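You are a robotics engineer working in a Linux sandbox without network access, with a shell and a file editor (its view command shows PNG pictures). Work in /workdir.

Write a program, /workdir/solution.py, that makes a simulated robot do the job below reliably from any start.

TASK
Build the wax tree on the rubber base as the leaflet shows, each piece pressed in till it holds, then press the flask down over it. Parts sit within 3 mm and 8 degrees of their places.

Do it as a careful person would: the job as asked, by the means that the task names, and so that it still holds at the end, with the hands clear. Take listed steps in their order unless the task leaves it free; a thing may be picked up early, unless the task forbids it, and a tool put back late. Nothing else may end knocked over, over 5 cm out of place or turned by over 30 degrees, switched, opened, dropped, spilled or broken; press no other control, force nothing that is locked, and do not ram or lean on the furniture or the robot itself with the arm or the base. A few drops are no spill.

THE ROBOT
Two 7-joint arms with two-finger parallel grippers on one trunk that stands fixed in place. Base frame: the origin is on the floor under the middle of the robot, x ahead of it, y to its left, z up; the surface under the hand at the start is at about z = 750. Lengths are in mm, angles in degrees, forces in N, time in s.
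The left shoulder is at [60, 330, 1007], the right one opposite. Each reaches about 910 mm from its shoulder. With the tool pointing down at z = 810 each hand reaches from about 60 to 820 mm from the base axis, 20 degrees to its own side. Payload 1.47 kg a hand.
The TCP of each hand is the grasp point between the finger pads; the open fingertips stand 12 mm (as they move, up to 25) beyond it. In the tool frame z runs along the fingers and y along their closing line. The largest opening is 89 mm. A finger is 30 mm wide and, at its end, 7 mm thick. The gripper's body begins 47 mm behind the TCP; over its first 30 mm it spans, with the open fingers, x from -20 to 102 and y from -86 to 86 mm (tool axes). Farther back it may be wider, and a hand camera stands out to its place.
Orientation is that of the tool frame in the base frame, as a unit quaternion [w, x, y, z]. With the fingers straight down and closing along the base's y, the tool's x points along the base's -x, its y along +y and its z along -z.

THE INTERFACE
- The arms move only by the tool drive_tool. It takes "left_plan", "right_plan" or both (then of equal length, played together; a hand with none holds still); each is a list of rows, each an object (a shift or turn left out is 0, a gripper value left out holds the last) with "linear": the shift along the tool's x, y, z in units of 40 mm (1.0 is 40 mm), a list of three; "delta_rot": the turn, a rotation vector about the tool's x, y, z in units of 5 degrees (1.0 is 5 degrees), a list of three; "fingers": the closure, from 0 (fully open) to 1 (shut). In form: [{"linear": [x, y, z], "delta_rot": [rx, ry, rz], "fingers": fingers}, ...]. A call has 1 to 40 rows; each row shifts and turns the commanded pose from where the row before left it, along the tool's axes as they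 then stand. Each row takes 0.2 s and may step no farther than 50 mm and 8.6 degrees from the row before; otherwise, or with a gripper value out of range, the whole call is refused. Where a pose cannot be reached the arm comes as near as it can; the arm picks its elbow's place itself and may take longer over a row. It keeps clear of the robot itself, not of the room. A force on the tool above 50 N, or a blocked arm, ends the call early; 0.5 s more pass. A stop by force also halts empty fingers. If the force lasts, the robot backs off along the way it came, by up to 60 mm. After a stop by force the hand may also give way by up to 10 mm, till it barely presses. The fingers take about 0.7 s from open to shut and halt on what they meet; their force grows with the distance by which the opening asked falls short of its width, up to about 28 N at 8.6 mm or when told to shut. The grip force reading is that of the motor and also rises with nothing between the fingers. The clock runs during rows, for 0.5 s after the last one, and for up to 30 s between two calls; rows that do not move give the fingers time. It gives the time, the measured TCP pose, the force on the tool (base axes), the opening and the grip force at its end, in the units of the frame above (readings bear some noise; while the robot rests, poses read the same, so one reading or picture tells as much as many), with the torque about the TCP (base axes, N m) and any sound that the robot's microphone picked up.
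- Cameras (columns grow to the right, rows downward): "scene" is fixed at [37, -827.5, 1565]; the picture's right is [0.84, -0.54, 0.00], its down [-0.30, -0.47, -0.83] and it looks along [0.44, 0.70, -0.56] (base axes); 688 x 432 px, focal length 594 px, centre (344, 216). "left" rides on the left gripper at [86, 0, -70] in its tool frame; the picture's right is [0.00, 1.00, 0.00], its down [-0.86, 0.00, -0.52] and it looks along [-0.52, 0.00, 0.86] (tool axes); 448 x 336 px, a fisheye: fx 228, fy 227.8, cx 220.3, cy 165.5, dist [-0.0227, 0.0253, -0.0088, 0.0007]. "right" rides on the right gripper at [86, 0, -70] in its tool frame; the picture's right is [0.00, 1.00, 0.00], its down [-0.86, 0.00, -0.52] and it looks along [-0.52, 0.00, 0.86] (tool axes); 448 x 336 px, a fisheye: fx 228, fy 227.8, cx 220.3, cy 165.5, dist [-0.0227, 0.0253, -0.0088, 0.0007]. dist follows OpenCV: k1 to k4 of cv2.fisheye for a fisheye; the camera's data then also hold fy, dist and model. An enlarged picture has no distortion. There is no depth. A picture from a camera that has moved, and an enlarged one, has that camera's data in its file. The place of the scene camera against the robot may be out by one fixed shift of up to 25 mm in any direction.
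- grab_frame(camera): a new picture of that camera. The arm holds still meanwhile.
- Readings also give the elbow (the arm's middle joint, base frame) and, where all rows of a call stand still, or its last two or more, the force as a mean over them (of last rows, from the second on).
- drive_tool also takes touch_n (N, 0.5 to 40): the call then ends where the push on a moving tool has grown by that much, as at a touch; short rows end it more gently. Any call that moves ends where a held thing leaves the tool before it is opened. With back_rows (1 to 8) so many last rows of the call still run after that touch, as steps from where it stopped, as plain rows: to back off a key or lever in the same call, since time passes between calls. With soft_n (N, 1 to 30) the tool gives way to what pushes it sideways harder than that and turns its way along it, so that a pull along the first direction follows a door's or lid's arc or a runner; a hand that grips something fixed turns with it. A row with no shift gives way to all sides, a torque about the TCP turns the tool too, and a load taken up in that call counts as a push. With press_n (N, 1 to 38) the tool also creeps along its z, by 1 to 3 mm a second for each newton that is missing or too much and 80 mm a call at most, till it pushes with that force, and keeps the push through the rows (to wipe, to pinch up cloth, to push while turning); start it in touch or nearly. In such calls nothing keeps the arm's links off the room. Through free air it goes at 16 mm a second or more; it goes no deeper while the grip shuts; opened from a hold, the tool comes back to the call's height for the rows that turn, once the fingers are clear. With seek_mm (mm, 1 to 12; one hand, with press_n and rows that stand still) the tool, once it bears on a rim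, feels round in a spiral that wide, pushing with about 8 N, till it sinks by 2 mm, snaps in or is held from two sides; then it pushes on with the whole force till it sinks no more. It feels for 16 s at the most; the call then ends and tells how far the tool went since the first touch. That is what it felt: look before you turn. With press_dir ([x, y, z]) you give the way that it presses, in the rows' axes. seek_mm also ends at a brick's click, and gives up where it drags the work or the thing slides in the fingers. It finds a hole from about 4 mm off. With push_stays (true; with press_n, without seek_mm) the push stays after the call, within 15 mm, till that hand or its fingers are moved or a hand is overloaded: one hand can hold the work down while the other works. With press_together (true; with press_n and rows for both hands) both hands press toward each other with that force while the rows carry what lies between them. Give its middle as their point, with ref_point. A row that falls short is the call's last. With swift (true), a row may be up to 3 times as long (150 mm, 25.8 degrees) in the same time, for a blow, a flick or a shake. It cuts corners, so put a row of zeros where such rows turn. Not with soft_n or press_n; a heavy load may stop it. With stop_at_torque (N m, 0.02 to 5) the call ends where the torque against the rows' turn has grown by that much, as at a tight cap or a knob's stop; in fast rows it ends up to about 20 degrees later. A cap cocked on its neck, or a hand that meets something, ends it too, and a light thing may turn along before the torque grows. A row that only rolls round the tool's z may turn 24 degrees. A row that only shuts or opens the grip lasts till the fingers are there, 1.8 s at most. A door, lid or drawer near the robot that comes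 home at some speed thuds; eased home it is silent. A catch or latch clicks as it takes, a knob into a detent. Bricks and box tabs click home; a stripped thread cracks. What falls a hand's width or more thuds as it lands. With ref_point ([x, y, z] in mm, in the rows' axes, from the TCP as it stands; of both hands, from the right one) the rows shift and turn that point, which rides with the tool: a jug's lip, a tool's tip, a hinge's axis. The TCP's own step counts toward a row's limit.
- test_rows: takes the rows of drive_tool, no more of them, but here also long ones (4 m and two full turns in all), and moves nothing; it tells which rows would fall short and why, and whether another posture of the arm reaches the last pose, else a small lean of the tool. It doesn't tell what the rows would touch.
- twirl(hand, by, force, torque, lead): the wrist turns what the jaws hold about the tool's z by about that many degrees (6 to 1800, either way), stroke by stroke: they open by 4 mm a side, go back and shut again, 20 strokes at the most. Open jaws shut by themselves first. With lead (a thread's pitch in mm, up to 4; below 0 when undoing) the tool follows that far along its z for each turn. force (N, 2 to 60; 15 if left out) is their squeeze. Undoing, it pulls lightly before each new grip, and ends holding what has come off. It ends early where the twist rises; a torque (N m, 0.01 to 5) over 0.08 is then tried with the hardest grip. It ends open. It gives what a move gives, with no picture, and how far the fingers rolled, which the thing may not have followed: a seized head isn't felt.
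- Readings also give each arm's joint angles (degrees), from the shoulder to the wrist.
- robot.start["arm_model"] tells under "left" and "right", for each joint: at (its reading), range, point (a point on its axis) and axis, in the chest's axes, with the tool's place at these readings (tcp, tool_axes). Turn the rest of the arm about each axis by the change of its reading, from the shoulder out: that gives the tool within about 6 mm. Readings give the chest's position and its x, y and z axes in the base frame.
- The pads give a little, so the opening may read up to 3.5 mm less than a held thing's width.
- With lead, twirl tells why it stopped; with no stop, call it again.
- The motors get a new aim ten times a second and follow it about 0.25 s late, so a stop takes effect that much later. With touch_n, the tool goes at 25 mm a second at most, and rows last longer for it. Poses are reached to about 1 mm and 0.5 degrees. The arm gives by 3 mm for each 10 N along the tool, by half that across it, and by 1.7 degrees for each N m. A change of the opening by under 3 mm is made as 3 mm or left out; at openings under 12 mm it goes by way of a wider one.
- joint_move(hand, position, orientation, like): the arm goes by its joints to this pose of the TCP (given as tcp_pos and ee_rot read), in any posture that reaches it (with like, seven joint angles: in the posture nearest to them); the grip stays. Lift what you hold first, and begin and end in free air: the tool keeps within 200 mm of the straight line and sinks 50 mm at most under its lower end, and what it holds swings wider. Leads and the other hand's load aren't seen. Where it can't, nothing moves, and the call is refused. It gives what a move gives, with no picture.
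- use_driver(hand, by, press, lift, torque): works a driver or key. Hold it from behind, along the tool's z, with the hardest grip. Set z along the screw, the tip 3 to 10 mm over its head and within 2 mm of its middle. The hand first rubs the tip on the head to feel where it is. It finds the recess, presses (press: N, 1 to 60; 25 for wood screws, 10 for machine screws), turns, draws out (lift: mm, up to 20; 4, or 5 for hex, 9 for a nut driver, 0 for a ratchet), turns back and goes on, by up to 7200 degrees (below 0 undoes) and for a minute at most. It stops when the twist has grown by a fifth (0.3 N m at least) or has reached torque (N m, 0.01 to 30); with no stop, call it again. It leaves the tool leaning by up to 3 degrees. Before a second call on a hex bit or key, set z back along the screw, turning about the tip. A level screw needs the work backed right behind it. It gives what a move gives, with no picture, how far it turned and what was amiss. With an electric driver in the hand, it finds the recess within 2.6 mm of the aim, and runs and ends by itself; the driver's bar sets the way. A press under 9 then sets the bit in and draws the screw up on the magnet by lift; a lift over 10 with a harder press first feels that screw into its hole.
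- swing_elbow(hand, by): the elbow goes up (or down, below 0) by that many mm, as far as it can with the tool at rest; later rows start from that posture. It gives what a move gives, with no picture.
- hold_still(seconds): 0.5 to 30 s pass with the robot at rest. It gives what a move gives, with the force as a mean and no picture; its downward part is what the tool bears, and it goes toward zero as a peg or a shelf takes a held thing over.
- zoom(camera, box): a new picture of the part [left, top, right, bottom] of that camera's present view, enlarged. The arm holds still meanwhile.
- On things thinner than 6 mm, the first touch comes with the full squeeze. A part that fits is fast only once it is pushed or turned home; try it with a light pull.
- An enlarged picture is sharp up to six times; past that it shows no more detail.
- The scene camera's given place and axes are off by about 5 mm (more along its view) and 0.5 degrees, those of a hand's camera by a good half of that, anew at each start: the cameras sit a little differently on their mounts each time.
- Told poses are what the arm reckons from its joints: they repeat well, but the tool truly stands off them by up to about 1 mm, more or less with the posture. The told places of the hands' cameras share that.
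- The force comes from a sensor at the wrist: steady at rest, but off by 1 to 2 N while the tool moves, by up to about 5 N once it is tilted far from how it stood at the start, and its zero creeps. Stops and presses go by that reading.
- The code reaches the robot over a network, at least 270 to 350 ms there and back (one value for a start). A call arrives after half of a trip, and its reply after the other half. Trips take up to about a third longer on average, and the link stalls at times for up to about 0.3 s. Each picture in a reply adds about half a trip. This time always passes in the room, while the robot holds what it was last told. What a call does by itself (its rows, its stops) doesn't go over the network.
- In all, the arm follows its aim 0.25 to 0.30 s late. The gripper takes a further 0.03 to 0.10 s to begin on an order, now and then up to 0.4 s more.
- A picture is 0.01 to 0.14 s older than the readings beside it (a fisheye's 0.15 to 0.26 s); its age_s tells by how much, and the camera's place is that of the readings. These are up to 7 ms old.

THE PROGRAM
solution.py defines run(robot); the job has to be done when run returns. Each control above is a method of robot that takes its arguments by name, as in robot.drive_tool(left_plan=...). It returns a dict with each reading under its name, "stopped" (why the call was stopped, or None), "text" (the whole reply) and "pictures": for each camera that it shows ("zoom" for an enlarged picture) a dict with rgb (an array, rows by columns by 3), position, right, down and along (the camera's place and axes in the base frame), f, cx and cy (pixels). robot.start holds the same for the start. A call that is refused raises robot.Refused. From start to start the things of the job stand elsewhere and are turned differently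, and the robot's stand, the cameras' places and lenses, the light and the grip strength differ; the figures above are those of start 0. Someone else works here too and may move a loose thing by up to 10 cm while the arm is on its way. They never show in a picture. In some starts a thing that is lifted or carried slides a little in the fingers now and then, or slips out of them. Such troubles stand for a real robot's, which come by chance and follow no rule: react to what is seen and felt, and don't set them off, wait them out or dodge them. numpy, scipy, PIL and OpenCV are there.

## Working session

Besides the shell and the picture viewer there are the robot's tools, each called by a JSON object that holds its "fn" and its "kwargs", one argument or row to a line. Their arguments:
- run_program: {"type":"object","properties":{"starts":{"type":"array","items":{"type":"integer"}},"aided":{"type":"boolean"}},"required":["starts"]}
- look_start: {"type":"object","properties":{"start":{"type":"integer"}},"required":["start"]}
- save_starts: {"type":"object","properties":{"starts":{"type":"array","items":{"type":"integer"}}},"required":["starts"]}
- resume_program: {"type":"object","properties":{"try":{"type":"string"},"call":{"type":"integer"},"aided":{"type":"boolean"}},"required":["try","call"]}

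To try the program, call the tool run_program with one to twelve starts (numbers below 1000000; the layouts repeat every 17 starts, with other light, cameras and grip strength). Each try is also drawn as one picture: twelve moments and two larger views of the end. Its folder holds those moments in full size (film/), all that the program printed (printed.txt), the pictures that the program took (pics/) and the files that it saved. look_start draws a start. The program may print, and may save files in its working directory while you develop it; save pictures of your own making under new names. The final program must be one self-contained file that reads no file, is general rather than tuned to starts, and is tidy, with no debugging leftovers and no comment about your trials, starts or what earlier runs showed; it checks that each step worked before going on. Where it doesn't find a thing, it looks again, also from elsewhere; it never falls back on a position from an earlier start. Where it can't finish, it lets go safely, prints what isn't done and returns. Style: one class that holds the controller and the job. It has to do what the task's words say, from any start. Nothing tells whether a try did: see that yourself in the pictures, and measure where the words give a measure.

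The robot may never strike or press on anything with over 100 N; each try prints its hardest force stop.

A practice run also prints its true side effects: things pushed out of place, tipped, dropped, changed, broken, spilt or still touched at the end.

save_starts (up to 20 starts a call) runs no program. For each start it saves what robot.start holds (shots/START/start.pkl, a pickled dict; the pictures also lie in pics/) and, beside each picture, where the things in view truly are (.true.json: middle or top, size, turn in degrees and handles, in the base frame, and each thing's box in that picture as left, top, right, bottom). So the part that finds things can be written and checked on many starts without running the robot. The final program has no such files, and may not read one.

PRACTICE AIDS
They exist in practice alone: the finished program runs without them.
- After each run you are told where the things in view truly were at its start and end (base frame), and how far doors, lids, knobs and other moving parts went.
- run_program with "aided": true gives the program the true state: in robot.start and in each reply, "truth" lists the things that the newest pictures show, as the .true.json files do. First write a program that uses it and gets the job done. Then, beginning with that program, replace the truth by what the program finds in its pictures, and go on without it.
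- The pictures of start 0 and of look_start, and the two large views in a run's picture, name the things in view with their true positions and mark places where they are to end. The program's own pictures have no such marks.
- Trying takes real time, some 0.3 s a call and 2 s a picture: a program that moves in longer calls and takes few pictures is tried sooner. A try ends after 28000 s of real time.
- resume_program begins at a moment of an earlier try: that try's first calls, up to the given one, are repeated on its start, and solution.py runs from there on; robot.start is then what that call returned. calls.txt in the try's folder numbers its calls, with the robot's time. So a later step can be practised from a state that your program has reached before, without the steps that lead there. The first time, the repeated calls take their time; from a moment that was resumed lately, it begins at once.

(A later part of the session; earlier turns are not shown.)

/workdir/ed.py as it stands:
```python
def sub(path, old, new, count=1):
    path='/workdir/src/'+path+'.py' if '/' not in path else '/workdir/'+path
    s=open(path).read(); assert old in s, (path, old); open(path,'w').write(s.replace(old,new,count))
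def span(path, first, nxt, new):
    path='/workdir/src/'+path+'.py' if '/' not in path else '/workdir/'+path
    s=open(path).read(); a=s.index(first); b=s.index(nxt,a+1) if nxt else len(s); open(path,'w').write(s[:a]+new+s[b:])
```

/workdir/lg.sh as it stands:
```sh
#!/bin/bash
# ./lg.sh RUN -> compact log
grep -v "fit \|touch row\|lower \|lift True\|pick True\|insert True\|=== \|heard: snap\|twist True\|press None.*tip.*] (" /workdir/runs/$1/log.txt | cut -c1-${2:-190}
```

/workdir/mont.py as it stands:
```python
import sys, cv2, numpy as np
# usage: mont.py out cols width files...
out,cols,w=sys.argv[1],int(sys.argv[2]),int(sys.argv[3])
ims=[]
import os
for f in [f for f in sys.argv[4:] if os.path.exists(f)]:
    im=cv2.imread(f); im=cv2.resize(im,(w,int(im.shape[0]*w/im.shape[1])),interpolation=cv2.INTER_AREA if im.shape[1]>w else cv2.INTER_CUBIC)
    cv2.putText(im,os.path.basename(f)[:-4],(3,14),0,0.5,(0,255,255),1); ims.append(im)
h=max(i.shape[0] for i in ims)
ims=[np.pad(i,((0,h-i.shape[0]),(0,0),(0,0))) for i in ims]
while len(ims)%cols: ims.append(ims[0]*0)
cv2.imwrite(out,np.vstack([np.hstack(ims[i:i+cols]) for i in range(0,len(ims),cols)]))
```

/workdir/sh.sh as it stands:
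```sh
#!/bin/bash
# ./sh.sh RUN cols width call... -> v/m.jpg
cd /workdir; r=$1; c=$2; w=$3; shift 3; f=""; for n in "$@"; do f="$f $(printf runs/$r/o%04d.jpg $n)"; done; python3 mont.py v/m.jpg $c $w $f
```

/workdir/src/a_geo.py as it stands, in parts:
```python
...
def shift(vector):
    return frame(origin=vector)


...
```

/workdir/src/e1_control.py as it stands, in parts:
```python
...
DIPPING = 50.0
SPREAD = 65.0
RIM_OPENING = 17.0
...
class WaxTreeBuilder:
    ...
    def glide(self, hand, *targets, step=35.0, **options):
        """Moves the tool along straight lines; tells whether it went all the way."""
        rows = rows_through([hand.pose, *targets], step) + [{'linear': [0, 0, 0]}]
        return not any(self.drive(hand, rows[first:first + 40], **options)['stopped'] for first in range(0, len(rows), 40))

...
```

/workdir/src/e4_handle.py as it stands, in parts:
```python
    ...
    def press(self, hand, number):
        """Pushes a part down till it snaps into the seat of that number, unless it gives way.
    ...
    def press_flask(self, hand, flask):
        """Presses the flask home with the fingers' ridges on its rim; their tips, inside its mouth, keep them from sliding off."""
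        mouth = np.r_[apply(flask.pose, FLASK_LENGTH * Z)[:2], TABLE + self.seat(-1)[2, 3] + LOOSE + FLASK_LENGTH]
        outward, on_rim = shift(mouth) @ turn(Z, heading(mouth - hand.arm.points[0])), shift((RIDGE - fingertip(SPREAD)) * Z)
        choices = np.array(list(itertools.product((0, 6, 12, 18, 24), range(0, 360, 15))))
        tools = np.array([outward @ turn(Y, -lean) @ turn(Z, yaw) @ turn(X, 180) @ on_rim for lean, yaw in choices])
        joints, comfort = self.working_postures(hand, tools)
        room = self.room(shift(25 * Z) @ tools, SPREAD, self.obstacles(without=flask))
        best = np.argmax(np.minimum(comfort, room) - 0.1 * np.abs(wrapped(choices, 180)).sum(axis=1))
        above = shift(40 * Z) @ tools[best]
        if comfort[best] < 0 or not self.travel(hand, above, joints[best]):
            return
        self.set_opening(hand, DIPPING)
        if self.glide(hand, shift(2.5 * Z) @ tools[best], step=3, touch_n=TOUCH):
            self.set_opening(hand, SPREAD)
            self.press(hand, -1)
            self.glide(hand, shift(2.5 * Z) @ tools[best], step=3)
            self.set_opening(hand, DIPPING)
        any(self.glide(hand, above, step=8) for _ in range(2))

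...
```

```bash
cd /workdir && cat > /tmp/e.py <<'EOF'
from ed import *
sub('e1_control','SPREAD = 65.0','SPREAD = 66.0')
sub('e4_handle','''            self.press(hand, -1)
            self.glide(hand, shift(2.5 * Z) @ tools[best], step=3)
''','''            self.press(hand, -1)
            self.glide(hand, shift(9 * Z) @ hand.pose, step=3)
''')
EOF
PYTHONPATH=.:$PYTHONPATH python3 /tmp/e.py; cat src/e3_plan.py
```

```text
    # ------------------------------------------------------------ planning

    def plan(self, thing, goals, choose=grasps):
        """The best hand and grasp to take a thing from where it lies to one of the goal poses; None if there is none."""
        ways = choose(thing)
        if not (ways and len(goals)):
            return None
        tools = np.array([way.tool for way in ways])
        others, own = self.obstacles(without=thing), apply(thing.pose, thing.shape.skin)
        stages = [shift(rise * Z) @ tools @ shift(-back * Z) for back, rise in ((0, 0), (15, 0), (35, 0), (45, 40))]
        room = self.swept_room(stages, ways[0].opening, np.vstack([others, own]))
        usable = np.flatnonzero((room > LEAST_ROOM) & (clearance(tools, ways[0].width + 2, own) > 0))
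        options, snags = [], self.snags_at(middle(thing))
        for hand in self.hands if len(usable) else []:
            taking, comfort = self.working_postures(hand, tools[usable])
            merit = np.array([ways[index].merit for index in usable]) + room_merit(room[usable])
            merit += self.random.uniform(0, min(1.5 * snags, 4), len(merit))
            option = self.placing(hand, thing.kind, inverse(thing.pose) @ tools[usable], ways[0].width, goals, others, merit, comfort)
            if option:
                options.append(Record(**vars(option), grasp=ways[usable[option.index]], choose=choose, taking=taking[option.index]))
        return max(options, key=lambda option: option.merit + 1.5 * option.hand.side + self.random.uniform(0, 4 * snags), default=None)

    def snags_at(self, spot):
        """How often something has failed at a spot; the more often, the more the next plan is left to chance."""
        return sum(np.linalg.norm(spot - other) < 25 for other in self.snags)

    def placing(self, hand, kind, holds, width, goals, points, merit=(0,), comfort=(90,)):
        """The best of the ways to bring a part, with the tool at one of these holds on it, to one of the goals."""
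        hold, goal = (index.ravel() for index in np.indices((len(holds), len(goals))))
        places = goals[goal] @ holds[hold]
        fitting = (places[:, 2, 2] < 0.05) & (places[:, 2, 0] > -0.55) & (np.take(comfort, hold) >= LEAST_EASE)
        hold, goal, places = hold[fitting], goal[fitting], places[fitting]
        if not len(places):
            return None
        room = self.swept_room([places, shift(12 * Z) @ places, places @ shift(-15 * Z)], release_opening(width), points)
        merit = np.take(merit, hold) + room_merit(room)
        ranked = np.flatnonzero(room > LEAST_ROOM)
        ranked = ranked[np.argsort(-merit[ranked], kind='stable')]
        for batch in (ranked[first:first + 120] for first in range(0, len(ranked), 120)):
            joints, easy = self.working_postures(hand, places[batch], 170 if kind == 'flask' else 70)
            easy = np.minimum(easy, np.take(comfort, hold[batch]))
            total = np.where(easy >= LEAST_EASE, merit[batch] + 0.3 * np.minimum(easy, 15), -np.inf)
            if np.isfinite(total.max()):
                best = batch[total.argmax()]
                return Record(hand=hand, index=hold[best], goal=goals[goal[best]], putting=joints[total.argmax()], merit=total.max())
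        return None

    def swept_room(self, stages, opening, points):
        """The least room that each tool pose has over the stages of its way."""
        least = np.full(len(stages[0]), np.inf)
        for tools in stages:
            free = least > 0
            if free.any():
                least[free] = np.minimum(least[free], self.room(tools[free], opening, points))
        return least

    def working_postures(self, hand, tools, rise=70):
        """Postures for these poses, and their ease there and a little higher up; less if the wrist flips on the way down."""
        joints, comfort = postures(hand.arm, tools, self.wall)
        higher, reached = solve_arm(hand.arm, shift(rise * Z) @ tools, joints, 12)
        highest, in_reach = solve_arm(hand.arm, shift(190 * Z) @ tools, higher, 12)
        flip = np.abs(highest - joints)[:, 4] * in_reach
        return joints, np.min([comfort, np.where(reached, ease(hand.arm, higher, self.wall), -1000), 35 - flip / 2], axis=0)

    def ease_of_taking(self, tools, opening, points):
        """For each tool pose how easily one of the hands gets there; the one farther from the tree is only a makeshift."""
        near = min(self.hands, key=lambda hand: np.linalg.norm(hand.arm.points[0] - self.tree.pose[:3, 3]))
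        comfort = np.maximum(self.working_postures(near, tools)[1], np.minimum(self.working_postures(self.other(near), tools)[1], 5))
        return np.minimum(comfort, 10 * self.room(tools, opening, points))

    def ease_from_above(self, spot, yaws):
        """For each yaw how easily a hand comes down on a spot with its fingers closing along that yaw."""
        pitches = np.array([0, 15, 30] * 2)
        tools = np.array([shift(spot) @ turn(Z, yaw + side) @ turn(Y, pitch) @ turn(Y, 180)
                          for yaw in yaws for side, pitch in zip([90] * 3 + [-90] * 3, pitches)])
        comfort = np.max([self.working_postures(hand, tools)[1] + 2 * hand.side for hand in self.hands], axis=0)
        comfort = np.minimum(comfort, self.room(tools, 20, np.zeros((1, 3)), 30))
        return (np.minimum(comfort, 15).reshape(len(yaws), -1) - 0.1 * pitches).max(axis=1)

    def best_heading(self):
        """The heading of the tree that is nearest to the leaflet's and has all its cups within easy reach."""
        yaws = np.arange(-90, 90, 10)
        comfort = np.min([self.ease_from_above(apply(self.tree.pose, cup + 135 * Z), yaws) for cup in CUPS], axis=0)
        return yaws[np.argmax(comfort - 0.03 * np.abs(yaws))]

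    def seat(self, number):
        """The pose, on the base, of the part of that number."""
        bearer, place = SEATS[number]
        return self.tree.parts[bearer][1] @ shift(place)

    def seats(self, number, period):
        """The poses of a part in the seat of that number, turned by each multiple of the period."""
        return np.array([self.tree.pose @ self.seat(number) @ turn(Z, yaw) for yaw in range(0, 360, period)])

    def rests(self, kind, number, least_room):
        """The poses in which a part may be left loosely in a seat, to be taken again from above with that much room."""
        goals = shift((8 if kind == 'stem' else 2.2) * Z) @ self.seats(number, 15)
        if kind not in RINGS:
            return goals
        ways = top_grasps(thing_at(kind, shift(LOOSE * Z), 0), *FACES[kind], (90,), (0,), (0, -4, 4, -8, 8))
        tools, points = (self.seats(number, 15)[:, None] @ np.array([way.tool for way in ways])).reshape(-1, 4, 4), self.obstacles()
        taking, leaving = (self.room(tools, opening, points).reshape(len(goals), -1)
                           for opening in (ways[0].opening, release_opening(ways[0].width)))
        home = np.where(goals[:, :3, 0] @ goals[0, :3, 0] > 0, 0, len(goals) // 2)
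        comfort = self.ease_from_above(goals[0, :3, 3] + 45 * Z, [heading(goal[:3, 0]) for goal in goals])
        return goals[(comfort >= min(comfort.max() - 2, 8)) & np.any((taking > least_room) & (leaving[home] > min(least_room, 1)), axis=1)]

    def routes(self, thing):
        """The moves that bring a thing on, the best first: their aim, seat, grasps and goal poses."""
        kind, number = thing.kind, len(self.tree.parts)
        if stands(thing):
            homes = self.seats(number, max(thing.shape.period, 15))
            if thing.seat == number:
                yield 'home', number, grasps, homes[[np.argmax(homes[:, :3, 0] @ thing.pose[:3, 0])]]
            yield 'home', number, grasps, homes
        if thing.seat:
            return
        if self.snags_at(middle(thing)) % 3 == 2 and not stands(thing):
            yield 'table', None, rough_grasps, self.free_places(thing)
        spares = [later for later in range(len(SEATS) - 1, number, -1) if SEATS[later][0] == SEATS[number][0] and kind in RINGS]
        seats = [number] * (kind != 'flask') + [later for later in spares if BUILD_ORDER[later] in RINGS]
        for least_room, seat in itertools.product((1.6, LEAST_ROOM) if kind in RINGS else (0,), seats):
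            for choose in [grasps] + [rough_grasps] * bool(stands(thing)):
                yield 'seat', seat, choose, self.rests(kind, seat, least_room)
        if not (kind in RINGS and stands(thing)):
            for choose in (grasps, rough_grasps, end_grasps, corner_grasps):
                yield 'table', None, choose, self.free_places(thing)

    def route(self, thing):
        """The plan for a thing's next move; None if it has none.  A ring or the stem may first have to be laid flat or drawn out."""
        ring, snags, sweep = thing.kind in RINGS, self.snags_at(middle(thing)), None
        fallen = not (thing.seat or stands(thing) and self.on_board(thing)) if ring else thing.kind == 'stem' and not stands(thing)
        if fallen and ring and on_edge(thing):
            sweep = self.plan_topple(thing) if snags % 2 == stands(thing) else None
        elif fallen and ring and snags % 3 == 2:
            sweep = self.plan_drag(thing)
        if sweep:
            return sweep
        for aim, seat, choose, goals in self.routes(thing):
            plan = self.plan(thing, goals, choose)
            if plan:
                return Record(**vars(plan), aim=aim, seat=seat, goals=goals)
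        if fallen:
            return self.plan_topple(thing) if ring and on_edge(thing) else self.plan_drag(thing)
        return None

    def plan_sweep(self, thing, tools, way, sinking):
        """The best hand and pose to take the fingers along a way, after sinking by so much; None if there is none."""
        stages = [shift(part * way + rise * Z) @ tools for part in np.linspace(0, 1, 5) for rise in (0, 30, 60)]
        room = self.swept_room(stages, LEAST_OPENING, self.obstacles(without=thing))
        tools, room, options = tools[room > 0], room[room > 0], []
        for hand in self.hands if len(tools) else []:
            joints, comfort = self.working_postures(hand, tools)
            comfort = np.minimum(comfort, self.working_postures(hand, shift(way) @ tools)[1])
            merit = room_merit(room) + 0.3 * np.minimum(comfort, 15) + self.random.uniform(0, self.snags_at(middle(thing)), len(tools))
            options += [Record(aim='drag', hand=hand, tool=tools[index], way=way, sinking=sinking, taking=joints[index], merit=merit[index])
                        for index in np.flatnonzero(comfort >= LEAST_EASE)]
        return max(options, key=lambda option: option.merit, default=None)

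    def plan_topple(self, ring):
        """A sweep that lays flat a ring that stands on its edge; None if there is none."""
        way = 40 * unit(ring.pose[:3, 0] * [1, 1, 0])
        for tools in (pushers(ring), shift(3 * Z) @ hooks(ring, way)):
            plans = [self.plan_sweep(ring, shift(-side * way / 2) @ tools, side * way, 0) for side in (1, -1)]
            if any(plans):
                return max(filter(None, plans), key=lambda plan: plan.merit)
        return None

    def plan_drag(self, thing):
        """A sweep that drags a lying ring, or rolls the stem, to where there is more room; None if there is none."""
        points = self.obstacles(without=thing)
        yaws = heading(thing.pose[:3, 2]) + np.array([90, -90]) if thing.kind == 'stem' else range(0, 360, 15)
        ways = np.array([apply(turn(Z, yaw), length * X) for yaw in yaws for length in (40, 70, 100, 140, 180)])
        paths = apply(thing.pose, RING_CENTRE * Z) + ways[:, None] * np.linspace(0, 1, 25)[:, None]
        gaps = self.gaps(paths, points)
        clear = (gaps.min(axis=1) > min(gaps[0, 0] - 1, 20)) & (paths[:, -1, 0] > min(self.near_edge(), paths[0, 0, 0]))
        ways, ends = ways[clear], paths[clear, -1]
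        merit = [np.mean(self.ease_of_taking(shift(end + 20 * Z) @ DOWNWARD, 28, points) > LEAST_EASE)
                 - np.linalg.norm(end[:2] - WORK_SPOT) / 500 - np.linalg.norm(way) / 1000 for way, end in zip(ways, ends)]
        merit = merit + self.random.uniform(0, 0.1 * self.snags_at(middle(thing)), len(ways))
        plans = (self.plan_sweep(thing, hooks(thing, way), way, HOOKING.get(thing.kind, 10)) for way in ways[np.argsort(-merit)])
        return max(itertools.islice(filter(None, plans), 5), key=lambda plan: plan.merit, default=None)

    def plan_tipping(self):
        """The best hand and way to lift the base by its rim and turn it over above a clear spot; None if there is none."""
        tools, points, options = rim_grasps(self.tree.pose), self.obstacles(), []
        room = np.minimum(self.room(tools, RIM_OPENING, points), self.room(shift(15 * Z) @ tools @ shift(-60 * Z), RIM_OPENING, points))
        tools, room = tools[room > -3], room[room > -3]
        height = max(75 + max(pose[2, 3] + 2 * shape.middle[2] for shape, pose in self.tree.parts), 145)
        spots = np.unique(self.free_places(thing_at('base', self.tree.pose, 1))[:, :3, 3], axis=0)
        for hand, spot in itertools.product(self.hands if len(tools) else [], spots + height * Z):
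            joints, comfort = self.working_postures(hand, tools)
            highs = np.array([frame(tool[:3, :3], spot) for tool in tools]) @ turn(Y, 14)
            there, reached = solve_arm(hand.arm, highs, joints)
            rolls, sense = -180 * np.sign(there[:, 6]), np.sign(hand.arm.axes[6] @ hand.arm.tool[:3, 2])
            comfort = np.min([comfort, *(ease(hand.arm, there + part * np.outer(rolls, np.eye(7)[6]), self.wall) for part in (0, 1)),
                              self.room(highs, RIM_OPENING, points, 30) - 15, 45 - np.abs(there - joints).max(axis=1) / 2], axis=0)
            merit = 2 * np.minimum(room, 2) + 0.2 * np.minimum(comfort, 15) + self.random.uniform(0, 3, len(tools))
            options += [Record(hand=hand, taking=joints[index], merit=merit[index],
                               way=[tools[index], shift((height - 25) * Z) @ tools[index],
                                    *(highs[index] @ turn(Z, part * sense * rolls[index]) for part in (0, 0.5, 1))])
                        for index in np.flatnonzero(reached & (comfort >= LEAST_EASE))]
        return max(options, key=lambda option: option.merit, default=None)

    def near_edge(self):
        """The least x at which the table is sure to bear a thing."""
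        return max(MAP[board_cells(self.wood)][:, 0].min(initial=520) + 30, 380)

    def gaps(self, spots, points):
        """How far spots on the table are from the points and from the leaflet's foot."""
        if self.leaflet is not None:
            points = np.vstack([points, apply(self.leaflet, np.linspace(-Y, Y, 200) * LEAFLET_WIDTH / 2)])
        return cKDTree(points[:, :2]).query(spots[..., :2])[0]

    def free_places(self, thing):
        """Poses of a thing as it lies, or of the flask on end, on clear spots of the table where it is easy to take."""
        points = self.obstacles(without=thing)
        spots = np.array([(x, y, TABLE) for x in np.arange(self.near_edge(), min(660, self.front), 20) for y in range(-200, 330, 20)])
        merit = np.minimum(self.gaps(spots, points), 85) - 0.05 * np.linalg.norm(spots[:, :2] - WORK_SPOT, axis=1)
        merit[np.linalg.norm((spots - middle(thing))[:, :2], axis=1) < 30] -= 25
        poses = FLASK_ENDS if thing.kind == 'flask' else [shift([*-middle(thing)[:2], -lowest(thing)]) @ thing.pose]
        goals = []
        for _ in range(3):
            spot = spots[merit.argmax()]
            merit[np.linalg.norm(spots - spot, axis=1) < 70] = -np.inf
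            goals += [shift(spot) @ turn(Z, yaw) @ pose for yaw in range(0, 360, 30) for pose in poses]
        goals = np.array(goals)
        if thing.kind == 'flask' or stands(thing):
            return goals
        grasp = max(grasps(thing), key=lambda grasp: grasp.merit - 5 * grasp.tool[2, 0])
        comfort = self.ease_of_taking(goals @ inverse(thing.pose) @ grasp.tool, grasp.opening, points)
        return goals[comfort >= min(comfort.max(), 10)]
```

```bash
cd /workdir && ./lg.sh 058_start72 200 | head -70; cat replay.py; cat dev/harness.py
```

```text
[0 0] SPREAD 68.0
[46 67] survey None missing 0 wall 488 front 728 (214s)
[50 102] locate  base [628.9  34.1 762. ] tilt 0 s1.00 m1.00 (7s)
[50 102] mounts 0.74 [ 0.6 -2.8  0.9] 0.71 [1.7 0.5 4.6]
[56 114] locate  flask [ 650.2 -258.1  794.5] tilt 90 s0.59 m0.58 (24s)
[56 114] route  flask table None rough_grasps left z[ 0.5 -0.1 -0.9] take[  84   60  -44   88 -121   30  -83] put[-34 -24  45 154  58  21 -53] (5s)
[71 152]   GRIP !! lost m0.35 [0. 0. 0. 0. 0. 0.]
[80 172]   GRIP !! lost m0.25 [0. 0. 0. 0. 0. 0.]
[84 180]  set_down True l [462.4 284.8 939.9] o12.8 F[ 0.5 -0.1 -0.5] (12s)
[84 180] move True l [462.4 284.8 939.9] o12.8 F[ 0.5 -0.1 -0.5] (27s)
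[91 192] locate None  (24s)
[200 420] survey None missing 1 wall 496 front 728 (166s)
[309 671] survey None missing 1 wall 490 front 728 (162s)
[413 912] survey None missing 1 wall 490 front 728 (155s)
[514 1149] survey None missing 1 wall 492 front 728 (159s)
[618 1392] survey None missing 1 wall 490 front 728 (156s)
[727 1644] survey None missing 1 wall 492 front 728 (152s)
[828 1874] survey None missing 1 wall 496 front 728 (138s)
[933 2110] survey None missing 1 wall 490 front 728 (141s)
[1034 2340] survey None missing 1 wall 492 front 728 (150s)
[1136 2574] survey None missing 1 wall 490 front 728 (173s)
[1240 2812] survey None missing 1 wall 492 front 728 (174s)
[1240 2812] flask False
[1248 2853] END
from dbg import *
import glob, json, os
G=loadall(); globals().update(G)
np.set_printoptions(precision=2,suppress=True,linewidth=160)
def state(run,n=None):
    f=f'runs/{run}/state_{n}.pkl' if n else sorted(glob.glob(f'runs/{run}/state_*.pkl'),key=os.path.getmtime)[0]
    b=object.__new__(WaxTreeBuilder); vars(b).update(pickle.load(open(f,'rb'))); return b
def view_of(run,num,hand,opening=88.8):
    f=f'runs/{run}/pics/{num:03d}_zoom'; p=json.load(open(f+'.json')); p['rgb']=cv2.imread(f+'.png')[:,:,::-1].copy()
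    told=frame(Rotation.from_matrix(np.c_[p['right'],p['down'],p['along']]).as_matrix(),p['position'])
    v=make_view(p,told@hand.mount,hand.balance); v.tool=told@inverse(CAMERA); screen_off(v,hand_screens(v.tool,opening,6)); return v


import time, pickle, traceback, sys
np.set_printoptions(precision=1, suppress=True, linewidth=170)
LOG = open('log.txt', 'w'); LOG2 = open('log2.txt', 'w')
STATE = Record(t=0, n=0, truth=[], pics=0, save=True, calls=0, depth=0, force={})
def say(*a):
    print('[%d %.0f]' % (STATE.calls, STATE.t) + ' ' * STATE.depth, *a, file=LOG); LOG.flush()
def overlay_save(view, placed, tag, back=0):
    k = 2
    im = cv2.resize(view.rgb[:, :, ::-1].copy(), None, fx=k, fy=k, interpolation=cv2.INTER_CUBIC)
    for o in (outlines(view, placed) if placed else []):
        if len(o[0]):
            for u, v in project(view, o[0])[0]: cv2.circle(im, (int((u + .5) * k), int((v + .5) * k)), 1, (255, 255, 0), -1)
    cv2.putText(im, tag, (130, 28), 0, .9, (0, 255, 255), 2)
    cv2.imwrite('o%04d.jpg' % (STATE.calls + back), im, [1, 85])
def watch(robot):
    for name in ('drive_tool', 'joint_move', 'zoom', 'grab_frame', 'hold_still', 'swing_elbow'):
        def wrap(f, name=name):
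            def g(**k):
                try: r = f(**k)
                except robot.Refused as e:
                    say('!! REFUSED', name, str(e)[:300]); raise
                STATE.calls += 1; STATE.splits = 0; STATE.t = r.get('time_s', STATE.t); STATE.last = r; STATE.force.update({h: np.array(r[h + '_contact_force']) for h in ('left', 'right') if h + '_contact_force' in r})
                print(STATE.calls, name, *['%s %s o%s F%s M%s E%s J%s' % (h[0], r[h + '_tcp_pos'], r[h + '_opening'], r[h + '_contact_force'], r[h + '_moment'], np.int32(r[h + '_elbow']), np.int32(r[h + '_joint angles'])) for h in ('left', 'right') if h + '_tcp_pos' in r and (h + '_plan' in k or k.get('hand') == h)], k.get('press_n', ''), file=LOG2, flush=True)
                if r.get('truth'): STATE.truth = r['truth']
                if r.get('stopped'):
                    s = r['stopped']; say(*(('touch', s[11:17]) if 'as much as was asked' in s else ('!! stopped', name, s[:160])))
                if k.get('seek_mm'): say('SEEK', r['text'][:r['text'].find('time_s')][-300:].replace('\n', ' '))
                for line in r.get('text', '').split('\n'):
                    if 'sound' in line.lower() or 'heard' in line.lower(): say(line[:200], k.get('press_n', ''), [(x, r[x]) for x in r if 'hear' in x or 'sound' in x])
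                return r
            return g
        setattr(robot, name, wrap(getattr(robot, name)))
def describe(t):
    return '%s %s tilt %.0f s%.2f m%.2f' % (t.kind, middle(t), angle_between(t.pose[:3, 2], Z), t.score, t.match)
_make_view = make_view
def make_view(picture, *a):
    v = _make_view(picture, *a); v.rgb = picture['rgb']; return v
_fit = fit
def fit(bodies, views, reaches=(3, 2, 1.2, 0.7, 0.5)):
    who = sys._getframe(1).f_code.co_name
    if who == 'fit_tree': who = sys._getframe(2).f_code.co_name
    before = [b.pose for b in bodies]
    _fit(bodies, views, reaches)
    if who == 'note_grip': LOG2.write('guess m%.2f s%.0f %s' % (bodies[0].match, bodies[0].support, (difference(before[0], bodies[0].pose).reshape(2, 3) @ bodies[0].axes).ravel()) + '\n')
    elif who not in ('recognise', 'calibrate', 'search_tree', 'find_base') and any(b.doubt.any() for b in bodies):
        if STATE.save:
            for k, v in enumerate(views): overlay_save(v, [(s, b.pose @ p) for b in bodies for s, p in b.parts], who, k + 1 - len(views))
        say('fit', who, *['| m%.2f n%d s%.0f %s' % (b.match, b.count, b.support, ' '.join('%.1f' % x for x in (difference(p, b.pose).reshape(2, 3) @ b.axes).ravel())) for b, p in zip(bodies, before) if b.doubt.any()])
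def trace(b, *names):
    for name in names:
        def wrap(f, name=name):
            def g(*a, **k):
                t = time.time(); STATE.depth += 1; r = f(*a, **k); STATE.depth -= 1
                h = [x for x in a if any(x is y for y in b.hands)] or [x.hand for x in a if hasattr(x, 'hand')]
                extra = '%s %s o%.1f F%s' % (h[0].name[0], h[0].pose[:3, 3], h[0].opening, STATE.force.get(h[0].name)) if h else ''
                if h and h[0].load and b.tree and name in ('lower', 'press', 'sits'):
                    extra += ' tip%s' % (inverse(b.tree.pose) @ h[0].pose @ h[0].load.grip)[:3, 3]
                if name == 'watch': w = b.other(a[0]); extra = '%s eye %s' % (w.station, (w.pose @ CAMERA)[:3, 3] - (a[1] @ a[0].load.grip)[:3, 3])
                if name == 'survey': extra = 'missing %d wall %.0f front %.0f' % (len(b.wanted()) - len(b.things), b.wall, b.front)
                if name == 'locate' and r: extra = describe(r)
                if name.startswith('press') and not b.snapped: extra += ' !! no snap'
                if name == 'route':
                    extra = a[0].kind + ('' if r is None else ' drag %s %s' % (r.hand.name, r.way) if r.aim == 'drag' else ' %s %s %s %s z%s take%s put%s' % (r.aim, r.seat, r.choose.__name__, r.hand.name, (r.goal @ inverse(a[0].pose) @ r.grasp.tool)[:3, 2], np.int32(r.taking), np.int32(r.putting)))
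                say(name, '!! False' if r is not None and not isinstance(r, Record) and not r and name not in ('lower', 'twist') else r if isinstance(r, (bool, np.bool_, str, type(None))) else '', extra, '(%.0fs)' % (time.time() - t))
                return r
            return g
        setattr(b, name, wrap(getattr(b, name)))
def checkpoints(b):
    def wrap(f):
        def g(*a):
            if len(b.snags) >= globals().get('MOST_SNAGS', 14): raise RuntimeError('snags')
            pickle.dump({k: v for k, v in vars(b).items() if k != 'robot' and not callable(v)}, open('state_%d.pkl' % STATE.calls, 'wb'))
            say('=== part', len(b.tree.parts) if b.tree else 0, a[0]); return f(*a)
        return g
    b.locate = wrap(b.locate)
def grips(b):
    def wrap(f):
        def g(hand, held, views):
            before = hand.load.grip; r = f(hand, held, views); d = difference(before, hand.load.grip)
            if held.match < 0.5 or not r or np.abs(d / [2, 2, 2, 6, 6, 6]).max() > 1: say('GRIP', r if r else '!! lost', 'm%.2f' % held.match, d)
            return r
        return g
    b.note_grip = wrap(b.note_grip)
TRACED = 'route locate survey pick lift twist insert press lower set_down move search_tree recover still_seated sits watch drag press_flask tip_out plan_tipping'.split()
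def run(robot):
    watch(robot)
    try:
        if 'RESUME' in globals():
            b = object.__new__(WaxTreeBuilder); vars(b).update(pickle.loads(RESUME[1])); b.robot = robot; STATE.calls = RESUME[0]
        else: b = WaxTreeBuilder(robot)
        trace(b, *[n for n in TRACED if hasattr(b, n)]); checkpoints(b); grips(b)
        if 'experiment' in globals(): experiment(b)
        else: b.build()
        h = b.hands[0]; c = apply(b.tree.pose, 90 * Z)
        if b.overlook(h, c, aside=130): b.look(h, c, 300)
    except Exception:
        say('!! ERROR', 'snags' if 'Error: snags' in traceback.format_exc() else traceback.format_exc()[-700:])
    say('END')
```

```bash
cd /workdir && cat src/d_grasp.py; ./sh.sh 058_start72 3 500 63 65 71 80 ; ls runs/058_start72/o0*.jpg | head; awk '$1>=56 && $1<=92' runs/058_start72/log2.txt | cut -c1-170
```

```text
# ---------------------------------------------------------------- grasps

RINGS = ('band', 'signet', 'dome')
# The thickness by which a standing ring is held, and the heights on it that the fingertips may have.
FACES = {'band': (5.4, (21, 24, 27)), 'signet': (9.9, (25, 28)), 'dome': (12.0, (24, 27))}
# A lying ring may lean to one side, and slips under a fingertip that is farther than this from the table.
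LOW_SIDES = {'signet': 0.7, 'dome': 1.4}
# How far the hand leans back when it works with its fingers' corners.
LEANS = (45, 55, 64)


def lowest(thing):
    return apply(thing.pose, thing.shape.points)[:, 2].min()


def stands(thing):
    return abs(thing.pose[2, 2]) > 0.7


def on_edge(ring):
    return abs(ring.pose[2, 0]) < 0.5


def release_opening(width):
    return max(width + 4, LEAST_OPENING)


def room_merit(room):
    return 3 * np.sqrt(np.clip(room, 0, 4))


def grasp_record(tool, spot, width, merit, spare=7.0, rests=False):
    """A grasp: the fingers come with so much to spare, and rest on what the thing lies on or not."""
    return Record(tool=tool, spot=spot, width=width, opening=max(width + spare, LEAST_OPENING), merit=merit, rests=rests)


def low_grasps(thing, height, width, rolls, pitches, offsets, spare=7.0):
    """Grasps of a lying thing at a height on its axis, with the fingertips beside it on the table.

    At no roll the camera is over the thing's upper end; a pitch above zero takes the camera down.
    """
    found, spot = [], apply(thing.pose, height * Z)
    rise = spot[2] - lowest(thing)
    for roll, pitch, across in itertools.product(rolls, pitches, offsets):
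        forward = apply(turn(Z, roll), unit(thing.pose[:3, 2] * [1, 1, 0]))
        sine, cosine = np.sin(np.radians(pitch)), np.cos(np.radians(pitch))
        gap = FINGER_HALF_WIDTH * abs(sine) - across * sine
        if gap < min(rise - 0.8, LOW_SIDES.get(thing.kind, rise)):
            tool = grip_pose(spot, np.cross(forward, Z), -cosine * Z - sine * forward, width, (rise - gap) / cosine, across)
            merit = min(rise - gap, 3) - 0.015 * across ** 2 - 0.04 * abs(wrapped(roll, 180)) - 0.03 * abs(pitch)
            found.append(grasp_record(tool, spot, width, merit, spare, rests=True))
    return found


def top_grasps(thing, width, heights, yaws, pitches, offsets=(0,), spare=5.0):
    """Grasps of a standing thing from above, with the fingertips at one of these heights on it."""
    found = []
    for yaw, height, pitch, across in itertools.product(yaws, heights, pitches, offsets):
        axes = thing.pose @ shift((height + 6) * Z) @ turn(Z, yaw) @ turn(Y, pitch)
        tool = grip_pose(axes[:3, 3], axes[:3, 1], -axes[:3, 2], width, 6, across)
        merit = 5 - 0.1 * abs(pitch) - 0.2 * (height - heights[0]) - 0.03 * across ** 2
        found.append(grasp_record(tool, axes[:3, 3], width, merit, spare))
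    return found


def flask_grasps(thing, slants):
    """Grasps of the flask's wall at either end, one finger inside and one outside; a slant is a pitch, a depth and an offset."""
    found = []
    for end, yaw in itertools.product(thing.pose @ FLASK_ENDS, range(0, 360, 15)):
        place = end @ turn(Z, yaw) @ shift((FLASK_RADIUS - 1.8, 0, 10))
        for side, sign, (pitch, depth, across) in itertools.product((1, -1), (1, -1), slants):
            tool = grip_pose(place[:3, 3], side * place[:3, 0], (place @ turn(X, sign * pitch))[:3, 2], 4, depth, -side * sign * across)
            found.append(grasp_record(tool, place[:3, 3], 4, 4 - 0.1 * pitch + 2 * max(place[2, 0], abs(place[2, 2])), spare=16))
    return found


def grasps(thing):
    """The ways to take a thing so that it can be set upright."""
    if thing.kind == 'flask':
        return flask_grasps(thing, [(0, 12, 0), (15, 12, 0)])
    if thing.kind in RINGS:
        if stands(thing):
            return top_grasps(thing, *FACES[thing.kind], (90, -90), (0, -15, 15, 30), (0, -4, 4, -8, 8))
        rolls = (0, -45, 45) if thing.kind == 'band' else (0, -12, 12, -24, 24)
        return low_grasps(thing, RING_CENTRE, 2 * RING_RADIUS, rolls, (0, 3, 6, 12), (0, -4, 4, -7, 7, 10))
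    if stands(thing):
        return top_grasps(thing, 12.7, (19, 22) if thing.kind == 'stem' else (22, 27), range(0, 360, 12), (0, 15, 30), spare=10)
    if thing.kind == 'stem':
        return low_grasps(thing, 25, 12.6, (0,), (24, 28, 32, 35), (5, 7, 9, 11))
    return low_grasps(thing, 30, 12.6, (0,), (10, 20, 30), (0, 5, 9))


def rough_grasps(thing):
    """More ways to take a thing, good enough to move it to a better place."""
    if thing.kind == 'flask':
        return flask_grasps(thing, [(30, 4, 4.6), (45, 5.7, 10.3)])
    if stands(thing):
        return top_grasps(thing, 20, (20,), (0, 180), (0, 15, 30, 45), (0, -6, 6)) if thing.kind in RINGS else []
    pitches, offsets = (0, 15, 28, -12, -24, -36), (0, -6, 6, -9, 9, -11)
    if thing.kind in RINGS:
        return low_grasps(thing, RING_CENTRE, 2 * RING_RADIUS, range(0, 360, 45 if thing.kind == 'band' else 15), pitches, offsets)
    return low_grasps(thing, 23 if thing.kind == 'stem' else 30, 12.6, (0, 180, -15, 15, 165, 195), pitches, offsets, spare=12)


def end_grasps(thing):
    """Grasps of the lying stem from end to end, to get it out of a tight place."""
    if stands(thing) or thing.kind != 'stem':
        return []
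    return low_grasps(thing, 20, 40, (90, -90), (0, 15, 28, -15, -30), (0, -6, 6, -10, 10))


def on_corner(opening, lean):
    """The tool pose that leans back by so much, camera up and pointing along -x, with its fingers' lower corners at the origin."""
    return turn(Y, 180 + lean) @ shift((FINGER_HALF_WIDTH, 0, -fingertip(opening)))


def corner_grasps(thing):
    """Grasps of a lying ring between the fingers' corners, which reach far out and into tight places."""
    if stands(thing) or thing.kind not in RINGS:
        return []
    spot, width = apply(thing.pose, RING_CENTRE * Z), 2 * RING_RADIUS
    return [grasp_record(shift([*spot[:2], lowest(thing) + 1]) @ turn(Z, yaw) @ shift((36 - lean) / 6 * X) @ on_corner(width, lean),
                         spot, width, -0.05 * lean - abs(wrapped(yaw - heading(thing.pose[:3, 2]), 180)) / 20, rests=True)
            for lean in LEANS for yaw in heading(thing.pose[:3, 2]) + np.arange(0, 360, 10)]


def rim_grasps(pose):
    """Tool poses that have the rim of the base at that pose between the fingers' corners, with the hand low and clear of the tree."""
    return np.array([pose @ turn(Z, yaw) @ shift((47, 0, 10)) @ turn(Z, side) @ shift(3 * X) @ on_corner(8, 62)
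                     for yaw in range(0, 360, 6) for side in (90, -90)])


def hooks(thing, way):
    """Tool poses that have one finger's corner in a ring's bore, or behind the lying stem's top, to draw it along a way.

    The other finger is beside the thing, clear of a ring's peg.
    """
    spot, yaws = apply(thing.pose, RING_CENTRE * Z), range(0, 360, 10)
    if thing.kind == 'stem':
        spot, yaws = spot + 5 * Z - 4 * unit(way), heading(way) + np.array([0, -10, 10, -20, 20])
    return np.array([shift(spot) @ turn(Z, yaw) @ shift(side * (LEAST_OPENING + FINGER_THICKNESS) / 2 * Y) @ on_corner(LEAST_OPENING, lean)
                     for lean, yaw, side in itertools.product(LEANS, yaws, (1, -1)) if side * turn(Z, yaw)[:, 1] @ thing.pose[:, 2] > -0.5])


def pushers(ring):
    """Tool poses that have the fingertips, flat side on, at the top of a ring that stands on its edge."""
    place = shift([*apply(ring.pose, RING_CENTRE * Z)[:2], TABLE + 16]) @ turn(Z, heading(ring.pose[:3, 0]))
    return np.array([place @ turn(Z, yaw) @ turn(Y, 180 + pitch) @ shift(-fingertip(LEAST_OPENING) * Z)
                     for yaw in (90, -90) for pitch in (0, 25, -25)])


runs/058_start72/o0065.jpg
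runs/058_start72/o0067.jpg
runs/058_start72/o0071.jpg
runs/058_start72/o0080.jpg
56 zoom 
57 drive_tool r [589.4, -362.4, 985.2] o88.7 F[0.0, 0.0, 0.2] M[-0.02, 0.04, 0.02] E[ 141 -366 1291] J[ -26    7    3  118   64   65 -118] 
58 joint_move r [239.9, -559.6, 1024.7] o88.7 F[0.4, 0.3, 0.2] M[-0.05, 0.06, 0.01] E[ -19 -219 1271] J[-54 -37   1 140   1  77 -53] 
59 drive_tool r [240.3, -560.0, 1025.0] o88.7 F[0.3, 0.1, 0.1] M[-0.03, 0.04, 0.01] E[ -18 -219 1271] J[-54 -37   1 140   1  77 -52] 
60 drive_tool l [330.4, 337.6, 1024.1] o88.4 F[0.2, -0.2, -0.2] M[0.03, 0.04, 0.01] E[ -35  131 1207] J[-56 -55  36 140  28  89 -34] 
61 joint_move l [553.8, -178.8, 1059.1] o88.4 F[1.0, 0.5, -0.4] M[-0.01, -0.05, -0.07] E[  98  169 1255] J[  88   25  -42  101 -115   29 -115] 
62 drive_tool l [553.9, -178.5, 1059.1] o20.0 F[1.0, 0.6, -0.5] M[-0.01, -0.06, -0.09] E[ 100  169 1255] J[  88   25  -42  101 -115   29 -115] 
63 drive_tool l [554.6, -177.6, 950.4] o20.0 F[0.9, 0.5, -0.5] M[-0.01, -0.07, -0.07] E[ 108  127 1220] J[  85   36  -37  103 -123   35  -98] 
64 drive_tool l [553.9, -177.2, 843.3] o20.0 F[1.2, 0.5, -0.3] M[-0.02, -0.04, -0.07] E[ 118   83 1164] J[  83   49  -33  100 -125   41  -87] 
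65 zoom 
66 drive_tool l [583.3, -188.8, 839.8] o20.0 F[0.9, 0.3, -0.4] M[0.0, -0.05, -0.07] E[ 137   78 1145] J[  79   53  -33   93 -126   39  -87] 
67 zoom 
68 drive_tool l [596.5, -192.5, 838.0] o20.0 F[1.0, 0.6, -0.4] M[-0.02, -0.05, -0.1] E[ 147   77 1137] J[  77   55  -32   90 -126   37  -87] 
69 drive_tool l [596.3, -192.4, 837.8] o6.8 F[0.8, 0.5, -0.2] M[-0.1, -0.11, -0.06] E[ 146   76 1136] J[  77   55  -32   90 -127   37  -87] 
70 drive_tool l [596.3, -192.8, 862.3] o6.8 F[1.2, 0.2, -3.3] M[0.11, 0.01, -0.04] E[ 144   84 1152] J[  77   52  -33   91 -126   35  -89] 
71 zoom 
72 drive_tool l [595.4, -193.2, 1052.6] o6.8 F[1.1, 0.1, -4.1] M[0.19, 0.07, -0.03] E[ 123  144 1230] J[  81   33  -41   91 -115   22 -114] 
73 joint_move l [672.3, -51.2, 1085.0] o6.8 F[0.6, 0.3, -4.4] M[0.22, 0.1, -0.02] E[ 155  205 1260] J[  62   22  -29   96  -94   29 -106] 
74 joint_move l [696.3, 90.4, 1112.5] o6.8 F[0.7, 0.3, -3.8] M[0.16, 0.27, 0.04] E[ 151  262 1282] J[ 45  12 -20 100 -73  34 -97] 
75 joint_move l [675.0, 208.4, 1135.4] o5.6 F[0.5, 0.4, -3.9] M[0.04, 0.26, 0.03] E[ 119  304 1296] J[ 39   2 -21 105 -53  40 -88] 
76 joint_move l [622.9, 286.1, 1152.2] o5.6 F[0.5, 0.4, -3.9] M[-0.01, 0.31, 0.02] E[  72  328 1304] J[ 13  -7  -1 110 -33  46 -79] 
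77 joint_move l [477.5, 279.8, 1125.4] o5.6 F[0.3, -0.3, -3.7] M[-0.04, 0.2, 0.02] E[ -27  164 1238] J[-52 -46  37 129  46  67 -43] 
78 drive_tool l [476.0, 281.1, 1029.8] o5.6 F[0.3, -0.2, -3.7] M[-0.04, 0.2, 0.02] E[ -33  162 1234] J[-50 -47  44 143  54  55 -49] 
79 drive_tool l [477.6, 280.2, 935.8] o5.6 F[0.3, -0.3, -3.7] M[-0.04, 0.2, 0.03] E[ -11  182 1255] J[-48 -38  55 151  66  37 -56] 
80 zoom 
81 drive_tool l [476.7, 281.0, 917.9] o5.6 F[0.5, -0.1, -3.5] M[-0.05, 0.24, 0.02] E[   0  188 1260] J[-49 -35  58 152  69  33 -60] 
82 drive_tool l [476.7, 280.3, 914.1] o5.6 F[0.5, 0.0, -2.6] M[-0.05, 0.11, 0.0] E[   0  190 1263] J[-49 -34  58 152  70  32 -60] 
83 drive_tool l [477.4, 281.1, 913.6] o12.8 F[0.3, -0.2, -0.1] M[0.03, 0.02, 0.02] E[   2  191 1263] J[-50 -34  58 152  70  32 -60] 
84 drive_tool l [462.4, 284.8, 939.9] o12.8 F[0.5, -0.1, -0.5] M[0.03, 0.03, 0.01] E[ -28  177 1247] J[-46 -41  51 154  65  39 -57] 
85 drive_tool l [462.4, 285.4, 994.9] o12.8 F[0.2, -0.1, -0.4] M[0.02, 0.0, 0.02] E[ -43  165 1232] J[-46 -47  45 149  58  50 -52] 
86 joint_move l [424.9, 199.3, 997.6] o12.8 F[0.3, -0.7, -0.2] M[0.11, 0.04, -0.04] E[  67  328 1305] J[  7  -8   1 121  19  79  41] 
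87 joint_move l [427.2, 243.1, 994.1] o12.8 F[0.1, -0.1, -0.4] M[0.05, 0.06, -0.01] E[ 147  292 1289] J[ 35   9 -21 101   0 101  88] 
88 joint_move l [455.1, 268.7, 992.1] o12.8 F[0.2, 0.1, -0.7] M[0.08, 0.09, 0.06] E[ 175  189 1242] J[ 61  29 -42  93 -19 108 135] 
89 drive_tool l [550.9, 221.9, 959.5] o12.8 F[0.4, -0.2, -0.6] M[0.09, 0.09, 0.04] E[ 267  158 1134] J[ 46  56 -38  54 -11 119 127] 
90 drive_tool l [550.8, 222.0, 959.7] o88.7 F[0.3, 0.1, -0.8] M[0.09, 0.11, 0.06] E[ 269  159 1132] J[ 46  56 -38  54 -11 119 127] 
91 zoom 
92 drive_tool l [453.8, 269.8, 987.7] o88.7 F[0.4, 0.0, -0.6] M[0.09, 0.1, 0.06] E[ 177  189 1241] J[ 61  29 -42  94 -19 108 135] 
```

```bash
cd /workdir && python3 mont.py v/m.jpg 3 480 runs/058_start72/o0065.jpg runs/058_start72/o0067.jpg runs/058_start72/o0071.jpg runs/058_start72/o0080.jpg $(python3 zp.py 058_start72 91 56); ls runs/058_start72/pics | head -60 | tr '\n' ' '; cat zp.py; cat t_cal.py
```

```text
000_left.json 000_left.png 000_right.json 000_right.png 000_scene.json 000_scene.png 009_zoom.json 009_zoom.png 011_zoom.json 011_zoom.png 014_zoom.json 014_zoom.png 020_zoom.json 020_zoom.png 028_zoom.json 028_zoom.png 030_zoom.json 030_zoom.png 032_zoom.json 032_zoom.png 038_zoom.json 038_zoom.png 041_zoom.json 041_zoom.png 046_zoom.json 046_zoom.png 048_zoom.json 048_zoom.png 055_zoom.json 055_zoom.png 057_zoom.json 057_zoom.png 062_zoom.json 062_zoom.png 070_zoom.json 070_zoom.png 082_zoom.json 082_zoom.png 084_zoom.json 084_zoom.png 089_zoom.json 089_zoom.png 1003_zoom.json 1003_zoom.png 100_zoom.json 100_zoom.png 1010_zoom.json 1010_zoom.png 1014_zoom.json 1014_zoom.png 1018_zoom.json 1018_zoom.png 1023_zoom.json 1023_zoom.png 1031_zoom.json 1031_zoom.png 1036_zoom.json 1036_zoom.png 1044_zoom.json 1044_zoom.png import sys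,glob,re
def zp(run,calls):
    z=[int(l.split()[0]) for l in open(f'runs/{run}/calls.txt') if l.split()[-1]=='zoom']
    p=sorted(int(f.split('/')[-1].split('_')[0]) for f in glob.glob(f'runs/{run}/pics/*_zoom.png'))
    z=z[-len(p):]
    return [p[z.index(int(c))] for c in calls]
if __name__=='__main__':
    print(' '.join('runs/%s/pics/%03d_zoom.png'%(sys.argv[1],n) for n in zp(sys.argv[1],sys.argv[2:])))
from replay import *
from zp import zp
import sys,re
def cal_views(run):
    z=[int(l.split()[0]) for l in open(f'runs/{run}/calls.txt') if l.split()[-1]=='zoom']
    b=state(run)
    out=[]
    for hand,idx in ((b.hands[1],1),(b.hands[0],5)):
        num=zp(run,[z[idx]])[0]
        op=None
        for l in open(f'runs/{run}/log2.txt'):
            if l.startswith('%d '%(z[idx]-1)): op=float(re.findall(r' o([\d.]+)',l)[0]); break
        f=f'runs/{run}/pics/{num:03d}_zoom'; p=json.load(open(f+'.json')); p['rgb']=cv2.imread(f+'.png')[:,:,::-1].copy()
        told=frame(Rotation.from_matrix(np.c_[p['right'],p['down'],p['along']]).as_matrix(),p['position'])
        out.append((hand,p,told,op))
    return out
def mk(hand,p,told,mount=np.eye(4)):
    v=make_view(p,told@mount,hand.balance); v.tool=told@inverse(CAMERA); v.rgb=p['rgb']; return v
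if __name__=='__main__':
  ims=[]
  for run in sys.argv[1:]:
    for hand,p,told,op in cal_views(run):
        res=[]
        for dz in (0,-12,-6,6,12):
            v=mk(hand,p,told,shift(dz*Z)); v.doubt=3.0 if dz==0 else 6.0
            f=body([(finger_shape(op),np.eye(4))],v.tool,0)
            fit([f],[v],(4,3,2,1.2,0.7,0.5))
            res.append('%s m%.2f'%((inverse(told)@v.pose)[:3,3].round(1),f.match))
            if dz==0: ims.append(overlay(G,v,[(f.parts[0][0],f.pose)],2))
        print(run,hand.name[0],op,*res)
  grid(ims,2,'v/m.jpg',800)
```

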